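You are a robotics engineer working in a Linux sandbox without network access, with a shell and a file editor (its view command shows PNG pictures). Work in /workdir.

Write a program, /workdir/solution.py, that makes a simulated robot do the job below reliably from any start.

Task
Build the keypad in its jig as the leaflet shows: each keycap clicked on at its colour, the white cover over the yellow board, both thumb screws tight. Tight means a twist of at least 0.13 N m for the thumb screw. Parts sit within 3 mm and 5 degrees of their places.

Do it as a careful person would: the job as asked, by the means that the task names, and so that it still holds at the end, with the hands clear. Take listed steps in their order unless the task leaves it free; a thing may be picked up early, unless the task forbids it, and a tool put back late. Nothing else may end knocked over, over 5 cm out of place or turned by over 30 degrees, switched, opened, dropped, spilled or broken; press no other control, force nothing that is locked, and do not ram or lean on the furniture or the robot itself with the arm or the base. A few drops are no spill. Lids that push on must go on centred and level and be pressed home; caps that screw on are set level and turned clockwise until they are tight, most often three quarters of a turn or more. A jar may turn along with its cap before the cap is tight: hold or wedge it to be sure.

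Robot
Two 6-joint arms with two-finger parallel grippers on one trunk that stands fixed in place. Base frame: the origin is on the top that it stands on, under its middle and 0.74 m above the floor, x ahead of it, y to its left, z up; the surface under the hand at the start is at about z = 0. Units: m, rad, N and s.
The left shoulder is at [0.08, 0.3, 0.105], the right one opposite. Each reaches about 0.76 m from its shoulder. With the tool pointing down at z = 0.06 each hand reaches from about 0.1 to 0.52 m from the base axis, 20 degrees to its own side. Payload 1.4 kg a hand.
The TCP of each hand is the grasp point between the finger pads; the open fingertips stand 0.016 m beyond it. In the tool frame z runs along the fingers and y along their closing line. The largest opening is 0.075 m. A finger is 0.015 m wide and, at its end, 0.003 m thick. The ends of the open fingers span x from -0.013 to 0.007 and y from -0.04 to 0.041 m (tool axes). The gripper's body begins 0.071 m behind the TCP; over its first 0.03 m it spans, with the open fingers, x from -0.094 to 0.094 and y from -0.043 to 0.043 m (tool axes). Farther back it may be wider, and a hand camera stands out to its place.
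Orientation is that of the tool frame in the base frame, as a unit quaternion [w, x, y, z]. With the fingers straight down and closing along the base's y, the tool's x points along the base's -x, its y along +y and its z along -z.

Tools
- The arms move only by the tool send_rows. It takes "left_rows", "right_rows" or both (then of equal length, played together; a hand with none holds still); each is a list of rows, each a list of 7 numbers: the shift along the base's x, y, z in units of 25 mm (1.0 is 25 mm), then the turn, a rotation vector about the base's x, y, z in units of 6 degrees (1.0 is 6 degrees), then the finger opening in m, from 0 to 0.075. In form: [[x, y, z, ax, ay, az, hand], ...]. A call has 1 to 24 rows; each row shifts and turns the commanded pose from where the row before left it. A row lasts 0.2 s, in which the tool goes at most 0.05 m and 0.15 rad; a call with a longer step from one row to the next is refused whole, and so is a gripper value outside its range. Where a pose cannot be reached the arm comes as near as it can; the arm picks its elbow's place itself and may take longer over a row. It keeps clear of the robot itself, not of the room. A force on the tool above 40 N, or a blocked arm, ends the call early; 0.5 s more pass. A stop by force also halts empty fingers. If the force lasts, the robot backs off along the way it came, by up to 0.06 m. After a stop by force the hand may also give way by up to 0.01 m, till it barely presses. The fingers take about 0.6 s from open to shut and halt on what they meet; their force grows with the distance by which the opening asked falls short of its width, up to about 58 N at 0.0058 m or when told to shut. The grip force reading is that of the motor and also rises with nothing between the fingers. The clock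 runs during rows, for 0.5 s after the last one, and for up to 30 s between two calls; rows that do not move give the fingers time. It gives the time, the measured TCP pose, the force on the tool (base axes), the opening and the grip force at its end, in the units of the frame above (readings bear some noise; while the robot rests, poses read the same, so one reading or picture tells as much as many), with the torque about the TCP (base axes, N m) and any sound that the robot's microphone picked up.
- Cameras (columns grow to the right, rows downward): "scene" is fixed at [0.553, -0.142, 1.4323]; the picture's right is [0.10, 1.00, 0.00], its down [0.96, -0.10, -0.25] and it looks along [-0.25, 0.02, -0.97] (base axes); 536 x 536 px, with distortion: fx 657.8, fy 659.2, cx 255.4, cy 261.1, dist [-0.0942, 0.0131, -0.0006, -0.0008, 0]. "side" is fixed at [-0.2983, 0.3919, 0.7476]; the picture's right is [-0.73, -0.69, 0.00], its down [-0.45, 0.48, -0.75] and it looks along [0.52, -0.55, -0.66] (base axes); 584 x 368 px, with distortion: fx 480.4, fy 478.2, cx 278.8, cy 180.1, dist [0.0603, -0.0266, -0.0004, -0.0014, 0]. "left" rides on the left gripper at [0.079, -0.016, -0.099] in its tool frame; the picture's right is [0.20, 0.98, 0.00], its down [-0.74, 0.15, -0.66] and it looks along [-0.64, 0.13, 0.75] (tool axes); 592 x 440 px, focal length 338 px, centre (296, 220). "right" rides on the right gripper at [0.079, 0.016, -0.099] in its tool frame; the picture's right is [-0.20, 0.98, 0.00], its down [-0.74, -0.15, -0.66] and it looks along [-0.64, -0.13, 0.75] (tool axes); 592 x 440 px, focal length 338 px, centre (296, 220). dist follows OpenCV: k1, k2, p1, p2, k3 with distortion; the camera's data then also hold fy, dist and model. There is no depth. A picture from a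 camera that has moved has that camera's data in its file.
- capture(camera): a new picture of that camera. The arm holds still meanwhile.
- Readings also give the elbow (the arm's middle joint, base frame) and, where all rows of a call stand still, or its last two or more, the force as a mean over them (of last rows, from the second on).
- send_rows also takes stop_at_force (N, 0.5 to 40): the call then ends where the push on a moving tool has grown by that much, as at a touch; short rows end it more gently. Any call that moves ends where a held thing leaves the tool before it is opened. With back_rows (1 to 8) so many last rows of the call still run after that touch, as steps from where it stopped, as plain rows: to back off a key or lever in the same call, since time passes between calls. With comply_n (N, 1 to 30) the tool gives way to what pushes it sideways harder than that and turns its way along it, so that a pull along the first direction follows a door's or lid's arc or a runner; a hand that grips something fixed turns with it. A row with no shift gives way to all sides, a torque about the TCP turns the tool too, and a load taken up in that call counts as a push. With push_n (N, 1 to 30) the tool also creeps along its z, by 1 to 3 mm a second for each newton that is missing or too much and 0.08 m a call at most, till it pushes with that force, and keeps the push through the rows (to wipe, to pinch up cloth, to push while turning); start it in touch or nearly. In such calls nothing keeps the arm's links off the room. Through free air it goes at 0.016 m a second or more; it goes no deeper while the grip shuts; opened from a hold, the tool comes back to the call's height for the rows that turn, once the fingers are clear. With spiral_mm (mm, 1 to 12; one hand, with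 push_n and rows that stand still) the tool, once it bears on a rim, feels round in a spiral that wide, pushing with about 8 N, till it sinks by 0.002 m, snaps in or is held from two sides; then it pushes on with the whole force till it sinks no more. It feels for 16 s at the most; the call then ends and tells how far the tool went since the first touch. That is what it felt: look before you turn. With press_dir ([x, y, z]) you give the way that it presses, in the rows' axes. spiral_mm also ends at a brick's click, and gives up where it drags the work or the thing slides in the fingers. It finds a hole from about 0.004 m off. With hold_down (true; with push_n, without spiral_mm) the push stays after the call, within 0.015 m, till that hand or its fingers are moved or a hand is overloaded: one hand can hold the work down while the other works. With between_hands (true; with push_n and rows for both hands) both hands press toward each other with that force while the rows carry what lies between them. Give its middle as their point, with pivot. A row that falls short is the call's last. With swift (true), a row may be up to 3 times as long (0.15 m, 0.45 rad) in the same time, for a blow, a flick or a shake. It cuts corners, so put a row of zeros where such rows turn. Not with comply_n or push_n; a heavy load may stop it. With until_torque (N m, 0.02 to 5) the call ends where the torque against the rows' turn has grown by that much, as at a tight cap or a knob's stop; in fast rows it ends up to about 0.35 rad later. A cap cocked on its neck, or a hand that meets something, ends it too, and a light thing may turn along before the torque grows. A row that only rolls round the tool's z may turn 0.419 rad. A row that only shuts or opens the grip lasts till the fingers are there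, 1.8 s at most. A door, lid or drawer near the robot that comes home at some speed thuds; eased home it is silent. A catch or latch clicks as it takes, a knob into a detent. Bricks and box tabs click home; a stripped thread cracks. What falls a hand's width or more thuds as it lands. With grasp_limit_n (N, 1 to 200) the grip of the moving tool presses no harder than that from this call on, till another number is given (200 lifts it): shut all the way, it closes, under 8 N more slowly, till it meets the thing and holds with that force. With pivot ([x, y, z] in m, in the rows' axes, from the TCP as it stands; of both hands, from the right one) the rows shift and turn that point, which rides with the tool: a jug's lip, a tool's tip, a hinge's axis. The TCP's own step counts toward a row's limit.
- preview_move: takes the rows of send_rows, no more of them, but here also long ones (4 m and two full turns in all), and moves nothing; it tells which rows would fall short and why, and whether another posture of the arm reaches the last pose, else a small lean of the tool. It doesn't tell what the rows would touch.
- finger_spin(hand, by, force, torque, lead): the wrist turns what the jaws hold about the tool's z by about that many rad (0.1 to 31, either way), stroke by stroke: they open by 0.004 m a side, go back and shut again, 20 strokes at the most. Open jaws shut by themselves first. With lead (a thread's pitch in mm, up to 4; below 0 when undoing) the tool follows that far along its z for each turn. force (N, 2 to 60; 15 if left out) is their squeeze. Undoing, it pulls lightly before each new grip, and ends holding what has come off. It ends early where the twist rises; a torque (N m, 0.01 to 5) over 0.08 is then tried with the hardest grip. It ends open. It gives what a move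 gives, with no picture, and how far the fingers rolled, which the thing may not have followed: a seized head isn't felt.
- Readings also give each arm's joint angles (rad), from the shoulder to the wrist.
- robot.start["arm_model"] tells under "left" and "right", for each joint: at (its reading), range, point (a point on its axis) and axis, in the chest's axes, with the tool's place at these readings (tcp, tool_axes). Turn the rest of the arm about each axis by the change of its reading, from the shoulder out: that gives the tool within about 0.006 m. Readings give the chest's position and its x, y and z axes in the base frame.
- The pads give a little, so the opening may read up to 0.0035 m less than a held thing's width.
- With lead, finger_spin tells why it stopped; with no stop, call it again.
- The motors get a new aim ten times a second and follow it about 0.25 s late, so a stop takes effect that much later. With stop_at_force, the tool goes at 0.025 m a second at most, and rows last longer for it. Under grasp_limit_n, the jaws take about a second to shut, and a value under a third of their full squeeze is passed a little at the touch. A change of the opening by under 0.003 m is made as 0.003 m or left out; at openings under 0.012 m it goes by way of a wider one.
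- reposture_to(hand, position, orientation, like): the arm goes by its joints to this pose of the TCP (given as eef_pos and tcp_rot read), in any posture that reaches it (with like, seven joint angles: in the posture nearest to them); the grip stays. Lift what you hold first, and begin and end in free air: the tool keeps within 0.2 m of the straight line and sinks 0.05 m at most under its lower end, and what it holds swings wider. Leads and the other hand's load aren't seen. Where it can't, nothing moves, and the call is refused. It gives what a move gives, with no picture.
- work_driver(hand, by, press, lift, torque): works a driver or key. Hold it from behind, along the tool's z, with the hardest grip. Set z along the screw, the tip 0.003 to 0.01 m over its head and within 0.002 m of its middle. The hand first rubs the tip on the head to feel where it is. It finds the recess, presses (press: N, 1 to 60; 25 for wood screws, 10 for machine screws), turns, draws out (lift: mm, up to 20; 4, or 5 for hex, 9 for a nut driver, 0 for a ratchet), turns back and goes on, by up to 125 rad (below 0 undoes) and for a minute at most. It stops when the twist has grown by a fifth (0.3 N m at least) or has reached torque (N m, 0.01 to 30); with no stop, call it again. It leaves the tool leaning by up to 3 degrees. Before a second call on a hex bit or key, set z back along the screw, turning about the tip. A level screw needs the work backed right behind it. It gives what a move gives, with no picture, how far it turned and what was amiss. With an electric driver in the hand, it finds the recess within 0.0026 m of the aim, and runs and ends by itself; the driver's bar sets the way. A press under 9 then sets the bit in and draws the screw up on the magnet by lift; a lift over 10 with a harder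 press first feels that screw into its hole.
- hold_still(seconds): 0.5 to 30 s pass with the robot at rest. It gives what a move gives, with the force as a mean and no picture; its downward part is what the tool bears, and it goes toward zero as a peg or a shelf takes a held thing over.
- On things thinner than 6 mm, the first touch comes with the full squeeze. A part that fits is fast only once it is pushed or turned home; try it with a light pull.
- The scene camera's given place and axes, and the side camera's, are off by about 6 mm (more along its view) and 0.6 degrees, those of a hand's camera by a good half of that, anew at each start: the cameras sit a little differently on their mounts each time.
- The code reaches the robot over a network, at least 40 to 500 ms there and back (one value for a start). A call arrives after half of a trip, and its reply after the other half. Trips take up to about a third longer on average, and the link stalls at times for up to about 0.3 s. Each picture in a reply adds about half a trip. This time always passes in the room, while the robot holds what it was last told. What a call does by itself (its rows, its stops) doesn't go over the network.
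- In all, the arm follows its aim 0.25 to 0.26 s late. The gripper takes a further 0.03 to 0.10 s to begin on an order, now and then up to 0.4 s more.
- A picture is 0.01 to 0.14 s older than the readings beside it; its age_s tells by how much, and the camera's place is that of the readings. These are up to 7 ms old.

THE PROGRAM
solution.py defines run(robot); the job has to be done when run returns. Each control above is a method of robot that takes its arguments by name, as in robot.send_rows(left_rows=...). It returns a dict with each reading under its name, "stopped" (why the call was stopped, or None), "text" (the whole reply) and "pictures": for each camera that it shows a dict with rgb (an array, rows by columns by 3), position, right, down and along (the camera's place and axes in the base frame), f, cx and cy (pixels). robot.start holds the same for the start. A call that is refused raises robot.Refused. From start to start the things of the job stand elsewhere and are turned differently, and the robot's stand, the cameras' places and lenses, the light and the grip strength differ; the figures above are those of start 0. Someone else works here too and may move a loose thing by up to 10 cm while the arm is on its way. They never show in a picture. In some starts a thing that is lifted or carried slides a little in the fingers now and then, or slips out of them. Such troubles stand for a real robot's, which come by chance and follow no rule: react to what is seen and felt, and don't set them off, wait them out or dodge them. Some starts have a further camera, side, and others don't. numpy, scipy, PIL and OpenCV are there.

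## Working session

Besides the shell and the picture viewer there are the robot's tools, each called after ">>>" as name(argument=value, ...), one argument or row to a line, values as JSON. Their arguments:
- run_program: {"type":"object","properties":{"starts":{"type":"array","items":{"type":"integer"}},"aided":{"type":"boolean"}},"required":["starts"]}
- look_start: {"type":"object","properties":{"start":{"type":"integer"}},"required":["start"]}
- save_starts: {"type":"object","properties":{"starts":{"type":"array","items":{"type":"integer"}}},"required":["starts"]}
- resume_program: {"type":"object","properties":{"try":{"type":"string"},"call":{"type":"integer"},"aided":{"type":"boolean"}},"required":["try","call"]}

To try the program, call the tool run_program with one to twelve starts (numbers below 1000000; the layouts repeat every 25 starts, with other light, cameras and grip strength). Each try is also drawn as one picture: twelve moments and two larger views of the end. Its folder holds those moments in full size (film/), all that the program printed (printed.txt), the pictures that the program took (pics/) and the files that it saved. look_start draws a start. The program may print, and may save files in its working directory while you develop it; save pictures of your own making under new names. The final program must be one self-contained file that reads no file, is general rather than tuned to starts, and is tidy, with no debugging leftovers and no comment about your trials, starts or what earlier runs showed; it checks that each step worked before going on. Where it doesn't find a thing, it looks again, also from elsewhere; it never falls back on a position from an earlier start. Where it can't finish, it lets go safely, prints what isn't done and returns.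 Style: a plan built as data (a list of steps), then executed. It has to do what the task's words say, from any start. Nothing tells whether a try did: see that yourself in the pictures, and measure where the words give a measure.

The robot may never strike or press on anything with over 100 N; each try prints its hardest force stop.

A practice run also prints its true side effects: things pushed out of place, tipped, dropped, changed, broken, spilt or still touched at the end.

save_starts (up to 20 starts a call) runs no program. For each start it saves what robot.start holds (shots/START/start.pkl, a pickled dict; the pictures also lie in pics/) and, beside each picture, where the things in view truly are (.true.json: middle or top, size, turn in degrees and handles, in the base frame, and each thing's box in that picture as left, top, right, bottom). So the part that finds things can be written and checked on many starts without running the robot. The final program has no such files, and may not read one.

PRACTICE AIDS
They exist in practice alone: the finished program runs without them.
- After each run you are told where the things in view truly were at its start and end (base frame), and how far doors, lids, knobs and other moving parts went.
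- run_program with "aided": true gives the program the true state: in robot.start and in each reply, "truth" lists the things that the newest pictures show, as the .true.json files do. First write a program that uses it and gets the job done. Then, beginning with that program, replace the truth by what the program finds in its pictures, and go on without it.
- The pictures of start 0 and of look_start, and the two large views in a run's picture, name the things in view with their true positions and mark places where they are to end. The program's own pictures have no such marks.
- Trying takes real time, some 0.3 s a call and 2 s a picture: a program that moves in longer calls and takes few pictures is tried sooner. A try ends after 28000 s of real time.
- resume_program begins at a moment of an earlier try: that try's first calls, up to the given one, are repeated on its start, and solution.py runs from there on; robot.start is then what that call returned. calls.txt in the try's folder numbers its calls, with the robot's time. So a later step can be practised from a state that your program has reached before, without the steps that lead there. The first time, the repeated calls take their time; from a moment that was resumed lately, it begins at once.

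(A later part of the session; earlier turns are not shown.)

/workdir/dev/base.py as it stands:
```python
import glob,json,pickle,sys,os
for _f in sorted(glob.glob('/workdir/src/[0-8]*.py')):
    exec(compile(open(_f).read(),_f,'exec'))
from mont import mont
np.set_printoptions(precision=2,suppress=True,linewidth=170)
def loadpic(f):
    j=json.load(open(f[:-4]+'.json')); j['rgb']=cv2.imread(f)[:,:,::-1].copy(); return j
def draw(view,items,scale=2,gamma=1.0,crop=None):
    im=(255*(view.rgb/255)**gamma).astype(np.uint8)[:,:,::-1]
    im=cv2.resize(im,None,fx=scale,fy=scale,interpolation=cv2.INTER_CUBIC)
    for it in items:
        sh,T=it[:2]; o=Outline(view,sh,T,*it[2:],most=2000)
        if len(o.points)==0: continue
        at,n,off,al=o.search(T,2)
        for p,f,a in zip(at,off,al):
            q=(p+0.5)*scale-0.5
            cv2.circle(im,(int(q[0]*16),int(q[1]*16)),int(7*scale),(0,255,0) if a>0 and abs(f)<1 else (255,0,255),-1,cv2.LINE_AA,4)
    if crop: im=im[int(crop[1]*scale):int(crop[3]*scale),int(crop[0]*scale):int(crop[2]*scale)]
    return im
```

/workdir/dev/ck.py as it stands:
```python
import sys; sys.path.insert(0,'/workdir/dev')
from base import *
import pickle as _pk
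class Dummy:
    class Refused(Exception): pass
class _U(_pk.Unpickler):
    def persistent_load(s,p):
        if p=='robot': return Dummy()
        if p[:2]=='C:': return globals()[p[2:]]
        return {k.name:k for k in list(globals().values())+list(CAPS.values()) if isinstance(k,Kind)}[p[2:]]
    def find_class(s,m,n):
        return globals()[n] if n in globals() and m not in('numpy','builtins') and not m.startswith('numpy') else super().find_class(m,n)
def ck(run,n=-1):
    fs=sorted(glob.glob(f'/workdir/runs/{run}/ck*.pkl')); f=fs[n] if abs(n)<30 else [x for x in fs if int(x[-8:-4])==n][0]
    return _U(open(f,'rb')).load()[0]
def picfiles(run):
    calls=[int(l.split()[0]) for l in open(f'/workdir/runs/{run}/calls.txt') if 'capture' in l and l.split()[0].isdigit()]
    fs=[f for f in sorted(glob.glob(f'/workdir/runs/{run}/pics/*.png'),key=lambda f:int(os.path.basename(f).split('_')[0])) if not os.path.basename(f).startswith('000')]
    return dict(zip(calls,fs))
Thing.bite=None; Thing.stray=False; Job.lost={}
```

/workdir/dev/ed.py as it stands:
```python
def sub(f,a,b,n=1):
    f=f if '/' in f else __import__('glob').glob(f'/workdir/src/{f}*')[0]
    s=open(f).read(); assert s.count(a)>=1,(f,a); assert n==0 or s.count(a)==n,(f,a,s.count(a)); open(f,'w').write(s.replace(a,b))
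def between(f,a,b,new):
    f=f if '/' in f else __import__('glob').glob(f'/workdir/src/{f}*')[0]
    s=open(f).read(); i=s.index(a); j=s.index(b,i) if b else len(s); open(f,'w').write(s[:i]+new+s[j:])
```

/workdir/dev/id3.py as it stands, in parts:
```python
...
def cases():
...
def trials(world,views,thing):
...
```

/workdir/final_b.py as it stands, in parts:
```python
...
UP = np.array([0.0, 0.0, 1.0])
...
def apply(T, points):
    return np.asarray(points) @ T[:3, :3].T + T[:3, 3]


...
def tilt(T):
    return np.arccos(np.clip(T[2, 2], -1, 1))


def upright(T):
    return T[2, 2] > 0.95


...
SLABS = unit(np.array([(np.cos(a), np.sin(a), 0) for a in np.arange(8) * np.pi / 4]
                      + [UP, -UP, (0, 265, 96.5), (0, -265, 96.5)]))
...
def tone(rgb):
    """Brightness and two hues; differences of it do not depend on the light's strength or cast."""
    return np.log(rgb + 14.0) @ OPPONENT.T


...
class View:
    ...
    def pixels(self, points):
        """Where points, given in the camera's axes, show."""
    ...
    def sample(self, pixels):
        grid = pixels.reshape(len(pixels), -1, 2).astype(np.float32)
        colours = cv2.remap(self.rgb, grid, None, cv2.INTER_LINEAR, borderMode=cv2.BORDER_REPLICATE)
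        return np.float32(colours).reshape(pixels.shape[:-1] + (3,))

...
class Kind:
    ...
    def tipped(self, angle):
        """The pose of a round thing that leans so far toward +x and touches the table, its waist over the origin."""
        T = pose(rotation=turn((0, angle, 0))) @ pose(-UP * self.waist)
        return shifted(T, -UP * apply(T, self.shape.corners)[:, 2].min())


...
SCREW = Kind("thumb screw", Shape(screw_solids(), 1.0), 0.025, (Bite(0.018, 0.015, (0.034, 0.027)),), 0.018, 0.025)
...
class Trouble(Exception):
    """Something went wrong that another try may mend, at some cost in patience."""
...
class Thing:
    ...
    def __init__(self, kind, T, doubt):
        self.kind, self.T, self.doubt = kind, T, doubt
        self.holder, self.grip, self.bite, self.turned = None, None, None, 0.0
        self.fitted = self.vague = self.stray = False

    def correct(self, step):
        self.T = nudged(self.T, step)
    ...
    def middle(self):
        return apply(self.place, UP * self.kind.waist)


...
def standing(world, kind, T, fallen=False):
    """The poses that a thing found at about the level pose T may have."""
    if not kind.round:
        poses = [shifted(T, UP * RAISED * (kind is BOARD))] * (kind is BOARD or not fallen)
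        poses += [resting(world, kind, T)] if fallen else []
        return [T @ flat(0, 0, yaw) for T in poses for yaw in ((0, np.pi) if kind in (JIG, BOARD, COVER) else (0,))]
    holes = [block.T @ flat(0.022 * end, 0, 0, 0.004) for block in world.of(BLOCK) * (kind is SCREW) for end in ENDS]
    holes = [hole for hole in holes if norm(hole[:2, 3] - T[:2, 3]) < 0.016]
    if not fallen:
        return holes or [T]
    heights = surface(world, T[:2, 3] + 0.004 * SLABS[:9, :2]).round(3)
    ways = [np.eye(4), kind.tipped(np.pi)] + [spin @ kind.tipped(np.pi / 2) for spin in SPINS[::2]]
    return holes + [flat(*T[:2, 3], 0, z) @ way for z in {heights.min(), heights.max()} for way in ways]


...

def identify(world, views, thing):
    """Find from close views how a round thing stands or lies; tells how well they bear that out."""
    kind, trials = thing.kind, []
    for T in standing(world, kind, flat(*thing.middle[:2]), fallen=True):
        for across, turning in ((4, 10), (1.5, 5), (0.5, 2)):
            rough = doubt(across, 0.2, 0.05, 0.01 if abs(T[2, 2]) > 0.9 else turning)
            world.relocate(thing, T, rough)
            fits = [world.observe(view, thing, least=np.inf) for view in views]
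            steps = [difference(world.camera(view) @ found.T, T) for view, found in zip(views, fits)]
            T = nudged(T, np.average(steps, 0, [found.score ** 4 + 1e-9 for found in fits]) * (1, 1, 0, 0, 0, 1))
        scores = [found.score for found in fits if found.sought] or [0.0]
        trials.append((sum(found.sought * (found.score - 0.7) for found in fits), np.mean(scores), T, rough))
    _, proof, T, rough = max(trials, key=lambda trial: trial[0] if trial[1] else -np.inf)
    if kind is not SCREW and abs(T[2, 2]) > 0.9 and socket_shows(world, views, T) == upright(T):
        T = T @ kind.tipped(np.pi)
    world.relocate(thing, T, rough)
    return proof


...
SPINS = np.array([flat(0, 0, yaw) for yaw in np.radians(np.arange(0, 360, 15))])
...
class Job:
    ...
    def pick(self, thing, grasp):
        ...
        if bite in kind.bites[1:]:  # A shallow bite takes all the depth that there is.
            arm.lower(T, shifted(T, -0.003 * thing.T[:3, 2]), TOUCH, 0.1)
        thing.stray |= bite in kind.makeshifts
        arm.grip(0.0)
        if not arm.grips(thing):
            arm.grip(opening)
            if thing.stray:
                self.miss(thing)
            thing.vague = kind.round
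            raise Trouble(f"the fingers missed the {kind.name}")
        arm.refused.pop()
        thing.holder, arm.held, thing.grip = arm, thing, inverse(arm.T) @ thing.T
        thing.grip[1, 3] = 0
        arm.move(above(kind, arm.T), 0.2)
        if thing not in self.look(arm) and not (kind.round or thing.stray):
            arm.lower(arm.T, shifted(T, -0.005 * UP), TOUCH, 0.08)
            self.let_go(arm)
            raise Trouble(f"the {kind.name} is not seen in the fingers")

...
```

```bash
cd /workdir/dev; cat > _e.py <<'EOF'
from ed import *
sub('72','''    ways = [np.eye(4), kind.tipped(np.pi)] + [spin @ kind.tipped(np.pi / 2) for spin in SPINS[::2]]
''','''    ways = [np.eye(4)] * (not holes) + [kind.tipped(np.pi), *(SPINS[::2] @ kind.tipped(np.pi / 2))]
''')
sub('72','''def identify(world, views, thing):
''','''def shank_shows(views, fits):
    """Whether a screw that is fitted to these views as upright has anything but a plain top: it stands on its head."""
    top = np.vstack([SLABS[:8] * r for r in (0.001, 0.0025, 0.004, 0.0055)]) + UP * 0.026
    shades = [tone(view.sample(view.pixels(apply(found.T, top))))[:, 0] for view, found in zip(views, fits)]
    return np.median(np.std(shades, axis=1)) > 0.05


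def identify(world, views, thing):
''')
sub('72','''        scores = [found.score for found in fits if found.sought] or [0.0]
        trials.append((sum(found.sought * (found.score - 0.7) for found in fits), np.mean(scores), T, rough))
''','''        merit = (sum(found.sought * (found.score - 0.7) for found in fits)
                 - 80 * (kind is SCREW and upright(T) and shank_shows(views, fits))
                 - 25 * (abs(apply(T, UP * kind.waist)[2] - thing.missed_at) < 0.003))
        trials.append((merit, np.mean([found.score for found in fits if found.sought] or [0.0]), T, rough))
''')
sub('70','''        self.fitted = self.vague = self.stray = False
''','''        self.fitted = self.vague = self.stray = False
        self.missed_at = np.inf  # The height at which the fingers last failed to find it.
''')
sub('80','''            thing.vague = kind.round
            raise Trouble(f"the fingers missed''','''            thing.vague, thing.missed_at = kind.round, thing.middle[2]
            raise Trouble(f"the fingers missed''')
sub('80','''        arm.refused.pop()
''','''        arm.refused.pop()
        thing.missed_at = np.inf
''')
EOF
python3 _e.py; echo "Thing.missed_at=np.inf" >> ck.py; cat > id5.py <<'EOF'
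exec(open('/workdir/dev/id3.py').read().split("if __name__")[0])
bad=n=0
for k,(name,w,views,t,tr) in enumerate(cases()):
    if k%2!=int(sys.argv[1]): continue
    p=identify(w,views,t); ti=np.degrees(tilt(t.T)); z=apply(t.T,UP*0.013)[2]; n+=1
    if abs(ti-tr['tilt'])>10 or abs(z-tr['centre'][2])>0.002 or p<0.7: bad+=1; print(name,tr['tilt'],tr['centre'],f'-> {ti:.0f} z {z*1e3:.0f} proof {p:.2f}')
print(bad,'of',n)
EOF
time (python3 id5.py 0 & python3 id5.py 1; wait)
```

```text
052_start6030166 180 [0.3, -0.067, 0.013] -> 180 z 13 proof 0.69
1 of 43
052_start6100096 180 [0.399, -0.477, 0.013] -> 90 z 9 proof 0.07
053_start6040146 180 [0.381, -0.118, 0.013] -> 0 z 13 proof 0.00
2 of 43
real	2m57.967s
user	5m45.744s
sys	0m0.805s
```

```bash
cd /workdir; ls; ls dev; diff -r src src_final_b; wc -l final_b.py solution.py
```

```text
__pycache__
ck
dev
final_a.py
final_b.py
pics
runs
shots
solution.py
src
src_bak_0700
src_bak_1000
src_bak_1520
src_final_a
src_final_b
start0
_a.py
_e.py
an1.py
an2.py
an3.py
an4.py
an5.py
an6.py
an7.py
an8.py
ba.py
base.py
cas.py
ck.py
debug.py
dm.py
drop.py
dropcfg.py
ed.py
ex.py
expl_head.py
fl.py
fl2.py
force.py
h1.py
h2.py
h3.py
id3.py
id4.py
id5.py
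idt.py
keep.py
keep2.py
keepdata.py
keepfit.py
keepfit2.py
kin0.py
lg.sh
maps.py
mc.py
mk.sh
models.py
mont.py
mv.py
nf.py
nodrop.py
ortho.py
run1.py
run_c.py
s86.py
screwset.py
sk.py
survey_body.py
sv.py
syn.py
t25.py
tab.py
tab2.py
topple.py
tp.py
trace.py
ts.py
w.py
worlds
x1.py
x2.py
diff -r src/70_world.py src_final_b/70_world.py
15d14
<         self.missed_at = np.inf  # The height at which the fingers last failed to find it.
diff -r src/72_search.py src_final_b/72_search.py
248c248
<     ways = [np.eye(4)] * (not holes) + [kind.tipped(np.pi), *(SPINS[::2] @ kind.tipped(np.pi / 2))]
---
>     ways = [np.eye(4), kind.tipped(np.pi)] + [spin @ kind.tipped(np.pi / 2) for spin in SPINS[::2]]
264,270d263
< def shank_shows(views, fits):
<     """Whether a screw that is fitted to these views as upright has anything but a plain top: it stands on its head."""
<     top = np.vstack([SLABS[:8] * r for r in (0.001, 0.0025, 0.004, 0.0055)]) + UP * 0.026
<     shades = [tone(view.sample(view.pixels(apply(found.T, top))))[:, 0] for view, found in zip(views, fits)]
<     return np.median(np.std(shades, axis=1)) > 0.05
< 
< 
281,284c274,275
<         merit = (sum(found.sought * (found.score - 0.7) for found in fits)
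<                  - 80 * (kind is SCREW and upright(T) and shank_shows(views, fits))
<                  - 25 * (abs(apply(T, UP * kind.waist)[2] - thing.missed_at) < 0.003))
<         trials.append((merit, np.mean([found.score for found in fits if found.sought] or [0.0]), T, rough))
---
>         scores = [found.score for found in fits if found.sought] or [0.0]
>         trials.append((sum(found.sought * (found.score - 0.7) for found in fits), np.mean(scores), T, rough))
diff -r src/80_job.py src_final_b/80_job.py
312c312
<             thing.vague, thing.missed_at = kind.round, thing.middle[2]
---
>             thing.vague = kind.round
315d314
<         thing.missed_at = np.inf
  2225 final_b.py
  2487 solution.py
  4712 total
```

```bash
cd /workdir; cat dev/topple.py; cat dev/mk.sh; cat dev/run1.py; cat src/90_run.py
```

```text
_id2=identify
def identify(world,views,thing):
    job=DBG['job']
    tr=[t for v in views for t in SEEN.get(v.n,[]) if thing.kind.name in t['name']]
    tr=min(tr,key=lambda t:norm(np.array(t['centre'])[:2]-thing.middle[:2])) if tr else None
    with open(f'idn{DBG["calls"]:04d}.pkl','wb') as f:
        _P(f).dump((job,[(v.eye,v.joints,v.n,np.packbits(v.free>0)) for v in views],world.things.index(thing),tr))
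    DBG['tilt']=tr and tr['tilt']
    return _id2(world,views,thing)
def topple(job,thing,tips):
    """dev: lay a round thing down (or on its head) on purpose"""
    kind=thing.kind
    T0=thing.T; job.inspect(thing)
    if abs(thing.T[2,3]-T0[2,3])>0.004: log('MISIDENTIFIED height'); job.world.relocate(thing,T0,doubt(2,.2,.05,.01))
    for tip in tips:
        rooms=[job.room(a) for a in job.arms]
        SL=[(0,kind.bites[0],pose(UP*kind.waist,turn((0,side*np.radians(sl),0))@DOWN)@pose((0,0,0.0038-TIP))) for side in ENDS for sl in (115,125)]
        ways=[Grasp(r,*h) for h in (holds(kind) if upright(thing.T) else SL) for r in rooms]
        takes=grasps(ways,thing,thing.T)
        takes=[t for t in takes if abs(t.T[2,0])>0.45 or not upright(thing.T)][:8]
        spots,costs=job.spots(thing)
        near=np.argsort(norm(spots[:,:2,3]-thing.T[:2,3],axis=1)+0.05*costs+2*np.maximum(0,np.min([norm(spots[:,:2,3]-shoulder(s)[:2],axis=1) for s in SIDES],0)-0.36))[:30:3]
        rng=np.random.default_rng(DBG['calls']); opts=[]
        for n in near:
            for k in rng.permutation(24)[:12]:
                P=spots[n]@SPINS[k]@kind.tipped(np.radians(tip))
                if tip<90 and not any(g.cost<1.5 for g in grasps([Grasp(r,*h) for h in SL for r in rooms],thing,spots[n]@SPINS[k]@kind.tipped(np.pi/2))): continue
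                for t in takes:
                    for p in grasps([t],thing,P): opts.append((p.cost+costs[n]+rng.random(),t,P,p))
            if opts: break
        _,t,P,p=min(opts,key=lambda o:o[0])
        job.pick(thing,t); job.set_down(thing,P,(grasps([Grasp(job.room(thing.holder),0,thing.bite,inverse(thing.grip))],thing,P) or [p])[0])
        thing.T=flat(*thing.middle[:2],np.arctan2(P[1,2],P[0,2]))@kind.tipped(np.radians(90*round(tip/90))); keep=thing.T
        log('TOPPLED',kind.name,tip,thing.middle*1e3,thing.T[:3,2].round(2).tolist())
        job.inspect(thing)
        if abs(np.degrees(tilt(thing.T))-DBG['tilt'])>20:
            log('MISIDENTIFIED',DBG['tilt'])
            if abs(np.degrees(tilt(keep))-DBG['tilt'])>20: return
            job.world.relocate(thing,shifted(keep,(thing.middle-apply(keep,UP*kind.waist))*(1,1,0)),doubt(2,.2,.05,8))
def run(robot):
    import traceback
    job=Job(Spy(robot)); DBG['job']=job; DBG['quiet']=True
    for name,skill,args in PLAN[:3]: job.carry_out(getattr(Job,skill.__name__),args)
    DBG['quiet']=False
    w=job.world
    for thing in w.of(SCREW):
        try:
            topple(job,thing,(65,150))
            if abs(tilt(thing.T)-np.pi)<0.1:
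                keep=thing.T; job.clear(); job.inspect(thing); job.world.relocate(thing,keep,doubt(1,.2,.05,.01))
        except Exception as e: log(traceback.format_exc()); job.recover(); job.give_up()
    job.clear()
    with open(f'ck{DBG["calls"]:04d}.pkl','wb') as f: _P(f).dump((job,3))
    print('calls',DBG['calls'])
#!/bin/bash
# usage: mk.sh body.py  -> solution.py from the src parts plus a body
cd /workdir; cat src/[0-8]*.py "$@" > solution.py; python3 -m py_compile solution.py
def run(robot):
    import traceback,resource
    RES=None
    SKIP=()
    job,first=load_ck(robot,*RES) if RES else (Job(Spy(robot)),0)
    DBG['job']=job
    for n,(name,skill,args) in list(enumerate(PLAN))[first:]:
        if any(s in name for s in SKIP): continue
        t0=_time.process_time(); log('STEP',name); DBG['quiet']=n<3; done=False
        try:
            done=job.carry_out(getattr(Job,skill.__name__),args)
            if not done: log('GIVE UP'); job.give_up()
        except Exception as e: log(traceback.format_exc()); print('EXC',repr(e))
        if not done: print('FAILED',name); break
        with open(f'ck{DBG["calls"]:04d}.pkl','wb') as f: _P(f).dump((job,n+1))
        log('CK',f'cpu {_time.process_time()-t0:.0f} clock {DBG.get("clock")}')
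    print('calls',DBG['calls'],'cpu',int(_time.process_time()),'MB',resource.getrusage(0).ru_maxrss//1000)
_rec=Job.recover
def _r(self):
    import sys; log('TROUBLE',sys.exc_info()[1]); DBG['quiet']=False; return _rec(self)
Job.recover=_r


def run(robot):
    job = Job(robot)
    for n, (name, skill, arguments) in enumerate(PLAN):
        if not job.carry_out(skill, arguments):
            job.give_up()
            print(f"Could not {name}. Not done:", "; ".join(step[0] for step in PLAN[n:]))
            return
    print("The keypad is built.")
```

```bash
cd /workdir; cp final_b.py solution.py; sed -n 235,310p src/72_search.py; cat src/80_job.py
```

```text
def standing(world, kind, T, fallen=False):
    """The poses that a thing found at about the level pose T may have."""
    if not kind.round:
        poses = [shifted(T, UP * RAISED * (kind is BOARD))] * (kind is BOARD or not fallen)
        poses += [resting(world, kind, T)] if fallen else []
        return [T @ flat(0, 0, yaw) for T in poses for yaw in ((0, np.pi) if kind in (JIG, BOARD, COVER) else (0,))]
    holes = [block.T @ flat(0.022 * end, 0, 0, 0.004) for block in world.of(BLOCK) * (kind is SCREW) for end in ENDS]
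    holes = [hole for hole in holes if norm(hole[:2, 3] - T[:2, 3]) < 0.016]
    if not fallen:
        return holes or [T]
    heights = surface(world, T[:2, 3] + 0.004 * SLABS[:9, :2]).round(3)
    ways = [np.eye(4)] * (not holes) + [kind.tipped(np.pi), *(SPINS[::2] @ kind.tipped(np.pi / 2))]
    return holes + [flat(*T[:2, 3], 0, z) @ way for z in {heights.min(), heights.max()} for way in ways]


def socket_shows(world, views, T):
    """Whether a keycap that stands on end at T is dark in the middle of its upper face."""
    top, shades = flat(*T[:2, 3], 0, apply(T, UP * 0.008)[2] + 0.008), []
    rings = np.vstack([SLABS[:9] * (r, r, 0) for r in (0.001, 0.005)])
    for view in views:
        pixels = view.pixels(apply(inverse(world.camera(view)) @ top, rings))
        if view.shows(pixels).all():
            middle, rim = view.sample(pixels).sum(1).reshape(2, -1)
            shades.append(middle.min() / np.median(rim))
    return bool(shades) and np.median(shades) < 0.65


def shank_shows(views, fits):
    """Whether a screw that is fitted to these views as upright has anything but a plain top: it stands on its head."""
    top = np.vstack([SLABS[:8] * r for r in (0.001, 0.0025, 0.004, 0.0055)]) + UP * 0.026
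    shades = [tone(view.sample(view.pixels(apply(found.T, top))))[:, 0] for view, found in zip(views, fits)]
    return np.median(np.std(shades, axis=1)) > 0.05


def identify(world, views, thing):
    """Find from close views how a round thing stands or lies; tells how well they bear that out."""
    kind, trials = thing.kind, []
    for T in standing(world, kind, flat(*thing.middle[:2]), fallen=True):
        for across, turning in ((4, 10), (1.5, 5), (0.5, 2)):
            rough = doubt(across, 0.2, 0.05, 0.01 if abs(T[2, 2]) > 0.9 else turning)
            world.relocate(thing, T, rough)
            fits = [world.observe(view, thing, least=np.inf) for view in views]
            steps = [difference(world.camera(view) @ found.T, T) for view, found in zip(views, fits)]
            T = nudged(T, np.average(steps, 0, [found.score ** 4 + 1e-9 for found in fits]) * (1, 1, 0, 0, 0, 1))
        merit = (sum(found.sought * (found.score - 0.7) for found in fits)
                 - 80 * (kind is SCREW and upright(T) and shank_shows(views, fits))
                 - 25 * (abs(apply(T, UP * kind.waist)[2] - thing.missed_at) < 0.003))
        trials.append((merit, np.mean([found.score for found in fits if found.sought] or [0.0]), T, rough))
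    _, proof, T, rough = max(trials, key=lambda trial: trial[0] if trial[1] else -np.inf)
    if kind is not SCREW and abs(T[2, 2]) > 0.9 and socket_shows(world, views, T) == upright(T):
        T = T @ kind.tipped(np.pi)
    world.relocate(thing, T, rough)
    return proof


def occupied(world, kind, T):
    """Whether a known thing is where one of this kind seems to be; above the table, only its like is in the way."""
    def margin(other):
        return 0.004 + 0.002 * kind.round + 0.006 * other.round + 0.012 * (other is LEAFLET)

    rivals = [thing for thing in world.of(kind) if not thing.fitted] if T[2, 3] > 0.001 else world.things
    return any(within(apply(thing.T, thing.kind.shape.corners)[:, :2], T[:3, 3]) > -margin(thing.kind)
               for thing in rivals if not thing.holder and (kind, thing.kind) not in ((SCREW, BLOCK), (BOARD, REST)))


def candidates(world, views, kinds, allowed, fallen):
    """Places where things of these kinds may be, as (likeness, kind, level pose)."""
    free = allowed & ~footprints(thing for thing in world.things if not thing.holder and thing.kind is not REST)
    for level in {kind.level for kind in kinds} | ({0.008} if fallen and kinds else set()):
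        overhead = Overhead(world, views, level, free)
        for kind in (kind for kind in kinds if level == kind.level or fallen and level == 0.008):
            yield from ((score, kind, T) for score, T in overhead.places(kind) if score > 0.25 - 0.1 * fallen)
    for kind in (kind for kind in kinds if fallen and kind.round):
        yield from ((score, kind, T) for score, T in strays(world, views, kind, allowed) if score > 0.03)


# ---------------------------------------------------------------- the job

NARROW, LOOSE, TOUCH = 0.004, 0.034, 8
BESIDE = (0, 0.008)
BEHIND = [(-0.25, -0.3), (-0.25, 0.3)]
PARTS = [CASE, BOARD, COVER, SCREW, SCREW] + [CAPS[colour] for colour, _, _ in KEYS]
RINGS = [(0.2, 0.15, 0.0), (0.22, 0.1, 0.25), (0.14, 0.15, -0.6), (0.3, 0.15, 0.0)]
SWINGS = (-115, -82, -56, -28, 0, 25, 50, 85)
PECKS = np.array([(0, 0), (0, 0), (1, 0), (-1, 0), (0, 1), (0, -1), (0, 0), (2, 0), (-2, 0), (1, 1.5), (-1, -1.5),
                  (1, -1.5), (-1, 1.5), (0, 2.2), (0, -2.2)]) * MM


@dataclass
class Site:
    """Where a part goes on its base, how far above that it sticks if it misses the way in, and the push to seat it."""
    base: Kind
    at: np.ndarray
    ledge: float = 0.0
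    force: float = TOUCH
    clicks: bool = False


def lookout(arm, swing, radius=0.19, height=0.15, pitch=0.0):
    """Joint readings for looking at the table from about that height; the swing, in degrees, counts outward."""
    for z in height - np.arange(4) * 0.01:
        posture = np.radians(swing) * SIDES[arm.side], radius, z, np.pi + pitch, 0, 0
        joints = joints_for(arm.side, pose_of(arm.side, posture))
        if arm.slack(joints) > 0.045:
            break
    return joints


def misfit(thing, T):
    """How far the thing's ends are from where pose T puts them: across, and up."""
    ends = [(0.0 if thing.kind.round else 0.09 * end, 0, 0) for end in ENDS]
    offsets = apply(thing.place, ends) - apply(T, ends)
    return norm(offsets[:, :2], axis=1).max(), offsets[:, 2].max()


class Job:
    def __init__(self, robot):
        self.robot = robot
        self.arms = [Arm(robot, side) for side in SIDES]
        self.overview = FixedCamera(robot, "scene", self.arms)
        self.world = World([*self.arms, self.overview])
        self.views, self.table, self.bare, self.misses, self.lost = [], None, False, [], {}
        self.unsure = None  # A place where things may not be as believed.
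        self.bulk = np.vstack([apply(T, BULK[n].corners)[:, :2] for arm in self.arms
                               for n, T in enumerate(arm.frames(arm.joints)) if n in BULK] + BEHIND)

    def place(self, site):
        return self.world.of(site.base)[0].T @ site.at

    def spots(self, thing):
        return free_spots(self.world, thing, self.table, self.bare)

    # ------------------------------------------------ getting about

    def room(self, arm, bold=False):
        """Beyond the table's edge there may be a wall, except behind the robot and where it stood at the start."""
        return Room(self.world, arm, self.other(arm), np.vstack([self.table, self.bulk]), bold)

    def other(self, arm):
        return self.arms[arm is self.arms[0]]

    def travel(self, arm, joints, then=()):
        """Go to these joint readings by a clear way, if the robot can also go on to the readings in then."""
        self.park(self.other(arm))
        load = [load_points(arm.held.kind, arm.held.grip), arm.held] if arm.held else []
        stops = self.room(arm).route(arm.joints, joints, max(arm.opening, arm.width), *load)
        if not stops or not arm.accepts([*stops, *then]):
            arm.refused += then
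            raise Refusal(f"the {arm.side} arm has no clear way")
        arm.away = True
        for stop in stops:
            arm.go(stop)

    def park(self, arm):
        if arm.away:
            self.travel(arm, arm.parked)
            arm.away = False

    def approach(self, arm, kind, T):
        """Go to above tool pose T."""
        self.travel(arm, arm.joints_at(above(kind, T)), [arm.joints_at(T)])

    # ------------------------------------------------ looking

    def calibrate(self):
        """Find where the hands' cameras truly sit."""
        pictures = self.robot.start["pictures"]
        self.views = [self.overview.view_of(pictures["scene"])]
        for arm in self.arms:
            picture, swing = pictures[arm.side], np.degrees(arm.joints[0]) * SIDES[arm.side]
            for inward in (0, 15, 30, 45, None):
                if arm.calibrate(picture):
                    break
                if inward is None:
                    raise Trouble(f"the {arm.side} camera does not show the fingers")
                arm.opening = OPEN
                arm.go(lookout(arm, swing - inward))
                picture = self.robot.capture(camera=arm.side)["pictures"][arm.side]
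            self.views.append(arm.view_of(picture))
        return True

    def survey(self):
        """Look over the table with both hands, choose where they park, and find the jig and the leaflet."""
        world, views = self.world, self.views
        for arm in self.arms:
            arm.opening = NARROW
            arm.go(lookout(arm, np.degrees(arm.joints[0]) * SIDES[arm.side]))
        for arm in self.arms:
            for swing, radius in ((-82, 0.21), (-58, 0.19), (-30, 0.19), (0, 0.19)):
                arm.go(lookout(arm, swing, radius))
                views.append(arm.capture())
            arm.parked = arm.joints
        for eye in (*self.arms, self.overview):
            eye.hue = table_hue(world, [view for view in views if view.eye is eye])
        self.table = Overhead(world, views, 0).table()
        for arm in self.arms:
            for swing in range(10, 60, 10):
                if self.room(arm).gaps(lookout(arm, swing), 0.03).min() < 0.012:
                    break
                arm.parked = lookout(arm, swing)
            arm.go(arm.parked)
            views.append(arm.capture())
        views.append(self.overview.capture())
        self.table = Overhead(world, views, 0).table()
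        if search(world, views, [JIG], within(self.table, CELLS) > 0.02):
            raise Trouble("the jig is not to be seen")
        overhead = Overhead(world, views, 0)
        self.table = overhead.table()
        world.add(LEAFLET, overhead.leaflet(world.of(JIG)[0])[1], doubt(5, 0.2, 0.05, 1))
        return True

    def find_parts(self):
        if not self.take_stock(self.views):
            self.seek(self.views, fallen=False)
        self.views = []
        return True

    def missing(self):
        return list((Counter(PARTS) - Counter(thing.kind for thing in self.world.things)).elements())

    def take_stock(self, views, fallen=False, least=FAINT):
        """Find the missing parts in these views, and the free table; tells whether all parts are accounted for."""
        world, known = self.world, list(self.world.things)
        misses = sum(norm(CELLS - place, axis=-1) < 0.015 for place in self.misses)
        reach = np.min([norm(CELLS - shoulder(side)[:2], axis=-1) for side in SIDES], 0)
        allowed = (within(self.table, CELLS) > 0.012) & (misses < 2) & (reach < 0.66)
        block = [BLOCK] * (SCREW in self.missing() and not world.of(BLOCK))
        search(world, views, [kind for kind in self.missing() if not kind.round] + block, allowed, fallen, least)
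        unseen = search(world, views, [kind for kind in self.missing() if kind.round], allowed, fallen, least)
        for kind in unseen * (least < FAINT):
            clearness, T = next(strays(world, views, kind, allowed))
            if clearness > 0.15:
                world.add(kind, T, doubt(1, 1, 0.05, 0.01))
        for thing in (thing for thing in world.things[:] if thing not in known):
            thing.vague = fallen and thing.kind.round
            if thing.kind is CASE:
                self.orient(thing, views)
            under = [rest for rest in world.of(REST) if norm(rest.T[:2, 3] - thing.T[:2, 3]) < 0.04]
            if thing.kind is BOARD and abs(thing.T[2, 3] - RAISED) < 0.001 and tilt(thing.T) < 0.01 and not under:
                for rest in world.of(REST):
                    world.forget(rest)
                world.add(REST, flat(*thing.T[:2, 3], heading(thing.T)), doubt(1, 0.2, 0.05, 1))
        self.bare |= (Overhead(world, views, 0).bare > 0.6) | footprints(world.things, 0.02)
        return not self.missing()

    def orient(self, case, views):
        """Tell at which end the case has its cable gland: by the views, and by how it lay before it was lost."""
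        views, before = best_views(self.world, views, case), self.lost.pop(CASE, np.zeros((4, 4)))[:3, 0]
        case.T = max(case.T, case.T @ flat(0, 0, np.pi),
                     key=lambda T: gland_evidence(self.world, views, T) + 0.05 * before @ T[:3, 0])

    def glance(self, arm, joints):
        """A list with the view from these joint readings, or an empty one if the arm can't get there."""
        if arm.slack(joints) > 0.04 and self.room(arm).gaps(joints, max(arm.opening, 0.03)).min() > 0.008:
            with suppress(Refusal):
                self.travel(arm, joints)
                return [arm.capture()]
        return []

    def circle(self, place, height):
        """Views of a place from up to three sides, with the tool that high over it."""
        views = []
        for arm in sorted(self.arms, key=lambda arm: norm(place - shoulder(arm.side)[:2])):
            arm.opening = 0.0 if arm.held else NARROW if height > 0.08 else LOOSE
            facing = flat(*place, np.arctan2(*(place - shoulder(arm.side)[:2])[::-1]), height)
            for roll in np.radians([105, 0, -105, -55, 55]):
                poses = (facing @ pose(rotation=turn((0, -lean, 0)) @ DOWN) @ flat(0, 0, roll) for lean in LEANS)
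                views += next(filter(None, (self.glance(arm, arm.joints_at(T)) for T in poses)), [])
                if len(views) == 3:
                    return views
        return views

    def sweep(self, ring, swings=SWINGS):
        """Views from all round the arms' feet, and from above."""
        views = []
        for arm in self.arms:
            arm.opening = 0.0 if arm.held else NARROW
            for swing in swings:
                views += self.glance(arm, lookout(arm, swing, *ring))
            self.park(arm)
        return views + [self.overview.capture()]

    def rounds(self, fallen):
        """Lists of views from more and more places, each with how well a part has to show by then."""
        if self.unsure is not None:
            yield self.circle(self.unsure, 0.125), CLEAR
        if fallen:
            yield self.sweep(RINGS[0], SWINGS[1:-1]), CLEAR
            jig = self.world.of(JIG)[0].T
            yield [view for end in ENDS for view in self.circle(apply(jig, (0.08 * end, 0, 0))[:2], 0.11)], FAINT
< truncated lines 293-360 >
... = grasp.T @ inverse(hold), bite  # A round thing's frame is spun to suit the hold.
        roomy = grasp.room.gaps(arm.joints_at(grasp.T), max(bite.openings), without=thing).min() > 0.005
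        arm.opening = opening = max(bite.openings) if roomy else min(bite.openings)
        self.approach(arm, kind, grasp.T)
        arm.refused.append(arm.joints_at(grasp.T))  # Unless this hold works, the next try takes another.
        for _ in range(2):
            self.world.loosen(thing, doubt(1.5, 0, 0, 0.7 if not kind.round else 3 * (abs(thing.T[2, 2]) < 0.9)))
            if thing not in self.look(arm) and not thing.stray:
                self.miss(thing)
            if norm(difference(above(kind, thing.T @ hold), arm.T)[:2]) < 0.004:
                break
            arm.move(above(kind, thing.T @ hold))
        T = thing.T @ hold
        if not arm.accepts([arm.joints_at(T)]):
            raise Refusal(f"the {arm.side} arm can't get down to the {kind.name}")
        if arm.lower(above(kind, T), T, TOUCH, 0.12) and arm.T[2, 3] > T[2, 3] + 0.003:
            self.unsure = T[:2, 3]
            raise Trouble(f"the fingers met something on the way to the {kind.name}")
        if arm.settle(T) > 0.0045:
            raise Refusal(f"the {arm.side} arm does not get down to the {kind.name}")
        if bite in kind.bites[1:]:  # A shallow bite takes all the depth that there is.
            arm.lower(T, shifted(T, -0.003 * thing.T[:3, 2]), TOUCH, 0.1)
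        thing.stray |= bite in kind.makeshifts
        arm.grip(0.0)
        if not arm.grips(thing):
            arm.grip(opening)
            if thing.stray:
                self.miss(thing)
            thing.vague, thing.missed_at = kind.round, thing.middle[2]
            raise Trouble(f"the fingers missed the {kind.name}")
        arm.refused.pop()
        thing.missed_at = np.inf
        thing.holder, arm.held, thing.grip = arm, thing, inverse(arm.T) @ thing.T
        thing.grip[1, 3] = 0
        arm.move(above(kind, arm.T), 0.2)
        if thing not in self.look(arm) and not (kind.round or thing.stray):
            arm.lower(arm.T, shifted(T, -0.005 * UP), TOUCH, 0.08)
            self.let_go(arm)
            raise Trouble(f"the {kind.name} is not seen in the fingers")

    def put(self, thing, site, grasp):
        """Bring the held thing down on the site, feeling for the way in until it is seated, and let go."""
        arm, kind, base = thing.holder, thing.kind, self.world.of(site.base)[0]
        spin = inverse(self.place(site)) @ grasp.T @ thing.grip
        lead_in = site.ledge + 0.003

        def over(height, aside=(0, 0)):
            T = self.place(site) @ spin @ inverse(thing.grip)
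            return shifted(T, UP * height + aside[0] * np.cross(T[:3, 1], UP) + aside[1] * T[:3, 1])

        def line_up(height, tolerance):
            """Hover at that height over the site; tells whether the thing is seen to be about in line with it."""
            for _ in range(3):
                arm.move(over(height), 0.2)
                self.world.loosen(base, doubt(0.1, 0, 0, 0.03) * base.fitted)
                seen = self.look(arm)
                off = misfit(thing, self.place(site))[0] if base in seen or not kind.round else np.inf
                if off < tolerance:
                    break
            return off < 0.005

        def press(aside, force):
            if not arm.lower(over(lead_in, aside), over(-0.004 - force / 1500, aside), force, 0.03):
                arm.relax()

        self.approach(arm, kind, grasp.T)
        self.look(arm)
        arm.heard, grip, in_line = "", thing.grip, False
        if kind is SCREW and site.ledge:  # Only its depth tells that it is in, so first touch down beside the hole.
            arm.move(over(lead_in, BESIDE), 0.2)
            press(BESIDE, TOUCH)
            self.feel(thing, site, site.ledge)
        for n, aside in enumerate(PECKS):
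            if site.ledge:
                if not (in_line or kind.round):  # A long part is lined up while clear above what stands on the base.
                    line_up(kind.hover - 0.01, 0.0025)
                in_line = line_up(lead_in, 0.002)
                if not in_line:
                    continue
            else:
                arm.move(over(0.008), 0.2)
            press(aside, site.force + 8 * (site.clicks and n > 0))
            if self.seated(thing, site):
                return self.let_go(arm)
            if kind.round:
                self.feel(thing, site, 0.0015)
        thing.vague, thing.grip = True, grip if kind.round else thing.grip
        arm.move(above(kind, arm.T), 0.2)
        raise Trouble(f"the {kind.name} does not go home")

    def seated(self, thing, site):
        """Whether the held thing has gone home."""
        if not thing.kind.round:
            self.look(thing.holder)
        height = misfit(thing, self.place(site))[1]
        if not site.ledge and height > 0.01:
            self.unsure = thing.middle[:2]
            raise Trouble(f"something lies where the {thing.kind.name} was to be set down")
        return "snap" in thing.holder.heard if site.clicks else not site.ledge or height < site.ledge / 2.5

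    def feel(self, thing, site, lowest):
        """The held thing bears on the site, between that height and the ledge: correct its grip by that."""
        arm, height = thing.holder, misfit(thing, self.place(site))[1]
        up, sight = arm.T[2, :3], unit(apply(thing.grip, UP * thing.kind.level) - arm.mount[:3, 3])
        way = 0.05 * up + sight * (sight @ up)  # The grip is least sure along the line of sight.
        rise = np.clip(np.clip(height, lowest, site.ledge) - height, -0.005, 0.005)
        thing.grip = shifted(thing.grip, way / (way @ up) * rise)

    def let_go(self, arm):
        thing, place = arm.held, arm.held.place
        thing.holder = arm.held = None
        arm.grip(min(max(min(thing.bite.openings), arm.width + 0.006), OPEN))
        thing.vague |= not upright(place)
        self.world.relocate(thing, flat(*place[:2, 3], heading(place), place[2, 3]) if upright(place) else place,
                            doubt(1, 1, 0.3, 0.01 if thing.kind.round else 0.5))
        arm.move(above(thing.kind, arm.T), 0.2)

    def set_down(self, thing, place, grasp):
        self.put(thing, Site(JIG, inverse(self.world.of(JIG)[0].T) @ place), grasp)
        if upright(thing.T):
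            self.world.relocate(thing, flat(*thing.T[:2, 3], heading(thing.T), place[2, 3]),
                                doubt(0.7, 0.2, 0.05, 0.01 if thing.kind.round else 0.3))
        thing.vague, thing.stray = thing.vague or thing.stray or thing.kind is SCREW, False

    def fit(self, kind, site):
        """Do the next leg in bringing a loose part of this kind to its site; tells whether it is seated there."""
        world = self.world
        if self.unsure is not None or all(thing.fitted for thing in world.of(kind)):
            self.seek()
        goal, loose = self.place(site), [thing for thing in world.of(kind) if not thing.fitted]
        if not loose:
            raise Absence(f"no {kind.name} is to be seen")
        thing = min(loose, key=lambda thing: (not thing.holder, norm(thing.T[:3, 3] - goal[:3, 3])))
        if thing.vague and not thing.holder:
            self.inspect(thing)
        for bold in (False, True):
            leg = plan_move([self.room(arm, bold) for arm in self.arms], thing, goal, lambda: self.spots(thing), bold)
            if leg:
                break
        else:
            for arm in self.arms:
                arm.refused.clear()
            thing.vague = False
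            if kind.round and not (thing.holder or thing.stray or upright(thing.T)):
                self.take_as_stray(thing, thing.middle)
            elif not thing.holder:
                self.miss(thing, "is out of reach")
            raise Trouble(f"there is no way to bring the {kind.name} to its place")
        take, place, put = leg
        arm = take.room.arm
        if not thing.holder:
            self.pick(thing, take)
        elif place is not goal:
            self.set_down(thing, place, put)
        else:
            self.put(thing, site, put)
            self.confirm(thing, site, arm)
        return thing.fitted

    def confirm(self, thing, site, arm):
        """Count the thing as fitted, on its base; a long part has to be seen there once the hand is off it."""
        world, T = self.world, self.place(site)
        if not thing.kind.round:
            if thing not in self.look(arm) and evidence(world, self.circle(thing.middle[:2], 0.125), thing) < FAINT:
                self.miss(thing, "is not seen in its place")
            T = self.place(site)
            if max(misfit(thing, T)) > 0.0028:
                return
            T = nudged(T, difference(thing.T, T) * (0.5, 0.5, 0, 0, 0, 0.5))
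        play = doubt(1, 0.5, 0.05, 0.01) if thing.kind.round else doubt(0.7, 0.2, 0.05, 0.3)
        world.attach(thing, world.of(site.base)[0], T, play)
        thing.fitted = True

    def stroke_range(self, screw, T):
        """The arm, and the poses of its tool, for the longest clear clockwise stroke on the screw at T."""
        strokes = []
        for room in map(self.room, self.arms):
            poses = T @ SPINS @ next(holds(SCREW))[2]
            rolls = joints_for(room.arm.side, poses)[:, 5]
            run = []
            for n in np.argsort(rolls):
                cost = room.cost(screw, poses[n], LOOSE) if -1.3 < rolls[n] < 1.45 else np.inf
                run = (run + [(cost, poses[n])])[-11:] if cost < 6 else []
                if len(run) > 2:
                    strokes.append((np.mean([cost for cost, _ in run]) + 30 / len(run), room.arm, [T for _, T in run]))
        if not strokes:
            raise Trouble("there is no room to turn the thumb screw")
        return min(strokes, key=lambda stroke: stroke[0])[1:]

    def tighten(self, kind, site):
        """Turn the screw at this site, stroke by stroke, until two strokes running end at the full twist."""
        goal = self.place(site)
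        screw = next((thing for thing in self.world.of(kind) if thing.fitted and misfit(thing, goal)[0] < 0.01), None)
        if not screw:
            self.fit(kind, site)
            return False
        arm, poses = self.stroke_range(screw, shifted(goal, -0.0015 * UP))
        angle = min((len(poses) - 1) * 2 * np.pi / len(SPINS), 2.55)
        arm.opening = LOOSE
        self.approach(arm, kind, poses[0])
        self.look(arm)
        offset = (screw.T - goal)[:3, 3] * (1, 1, 0) + (self.place(site) - goal)[2, 3] * UP
        T = arm.centred(shifted(poses[0], offset), angle)
        if arm.lower(above(kind, T), T, TOUCH, 0.12) and arm.T[2, 3] > T[2, 3] + 0.003:
            raise Trouble("the fingers met something on the way to the thumb screw")
        ends = ["", ""]
        while not all("twist" in end for end in ends[-2:]):
            if len(ends) * angle > 70:
                raise Trouble("the thumb screw does not get tight")
            arm.move(T, 1.0)
            arm.settle(T)
            ends.append(arm.spin(angle))
            screw.turned += angle * (not ends[-1])
            if all("hold nothing" in end for end in ends[-2:]):
                self.lose(screw)
                raise Trouble("the thumb screw is not in its hole")
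        arm.grip(LOOSE)
        arm.move(above(kind, arm.T))
        if screw.turned < 12:
            raise Trouble("the thumb screw binds before it is down")
        return True

    def clear(self):
        for arm in self.arms:
            self.park(arm)
        return True

    # ------------------------------------------------ when things go wrong

    def recover(self):
        """Note what has been dropped, and lift the hands out of the work."""
        for arm in self.arms:
            if arm.held and not arm.grips(arm.held):
                self.lose(arm.held)
                arm.held = None
            height = arm.T[2, 3]
            if arm.away and height < 0.08:
                with suppress(Trouble, self.robot.Refused):
                    arm.go(self.room(arm).raised(arm.joints, min(height + 0.035, 0.085)), 0.2, True)

    def lay_aside(self, arm):
        """Set the held thing down on the nearest free spot."""
        thing = arm.held
        take = Grasp(self.room(arm), 0.0, thing.bite, inverse(thing.grip))
        for spot in sorted(self.spots(thing)[0], key=lambda spot: norm(spot[:2, 3] - arm.T[:2, 3]))[:300]:
            for grasp in grasps([take], thing, spot):
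                return self.set_down(thing, spot, grasp)

    def give_up(self):
        """Set down what is held, on a free spot or else on what lies under it, and take the hands away."""
        for arm in self.arms:
            with suppress(Trouble, self.robot.Refused):
                if arm.held:
                    self.lay_aside(arm)
            with suppress(Trouble, self.robot.Refused):
                if arm.held:
                    arm.lower(arm.T, shifted(arm.T, -UP * arm.held.place[2, 3]), TOUCH, 0.08)
                    self.let_go(arm)
            with suppress(Trouble, self.robot.Refused):
                self.park(arm)

    def carry_out(self, skill, arguments):
        """Work at one step until its skill finds it done; tells whether it came to that."""
        patience = 120
        while patience > 0:
            try:
                if skill(self, *arguments):
                    return True
                patience -= 3
            except Exception as trouble:  # Whatever went wrong, the hands are made safe before the next try.
                print("Trouble:", trouble)
                self.recover()
                patience -= getattr(trouble, "cost", Trouble.cost)
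        return False


# ---------------------------------------------------------------- the plan

SWITCHES = [(colour, Site(BOARD, flat(x * MM, y * MM, 0, 0.0056), 0.0048, 18, True)) for colour, x, y in KEYS]
HOLES = {name: Site(COVER, flat(x, 0, 0, 0.0165), 0.0065) for name, x in (("first", -0.106), ("second", 0.106))}

# Each step: what it is, the skill that does it, and the skill's arguments.
PLAN = [
    ("check the cameras", Job.calibrate, ()),
    ("find the jig", Job.survey, ()),
    ("find the parts", Job.find_parts, ()),
    ("set the case into the jig", Job.fit, (CASE, Site(JIG, flat(0, 0, 0, 0.008), 0.008, 14))),
    ("set the board onto its pins", Job.fit, (BOARD, Site(CASE, flat(0, 0, 0, 0.018), 0.0055, 9))),
    *((f"click on the next {colour} keycap", Job.fit, (CAPS[colour], site)) for colour, site in SWITCHES),
    ("put on the cover", Job.fit, (COVER, Site(BOARD, flat(0, 0, 0, -0.006), 0.008, 10))),
    *((f"put in the {name} thumb screw", Job.fit, (SCREW, site)) for name, site in HOLES.items()),
    *((f"tighten the {name} thumb screw", Job.tighten, (SCREW, site)) for name, site in HOLES.items()),
    ("take the hands away", Job.clear, ()),
]
```

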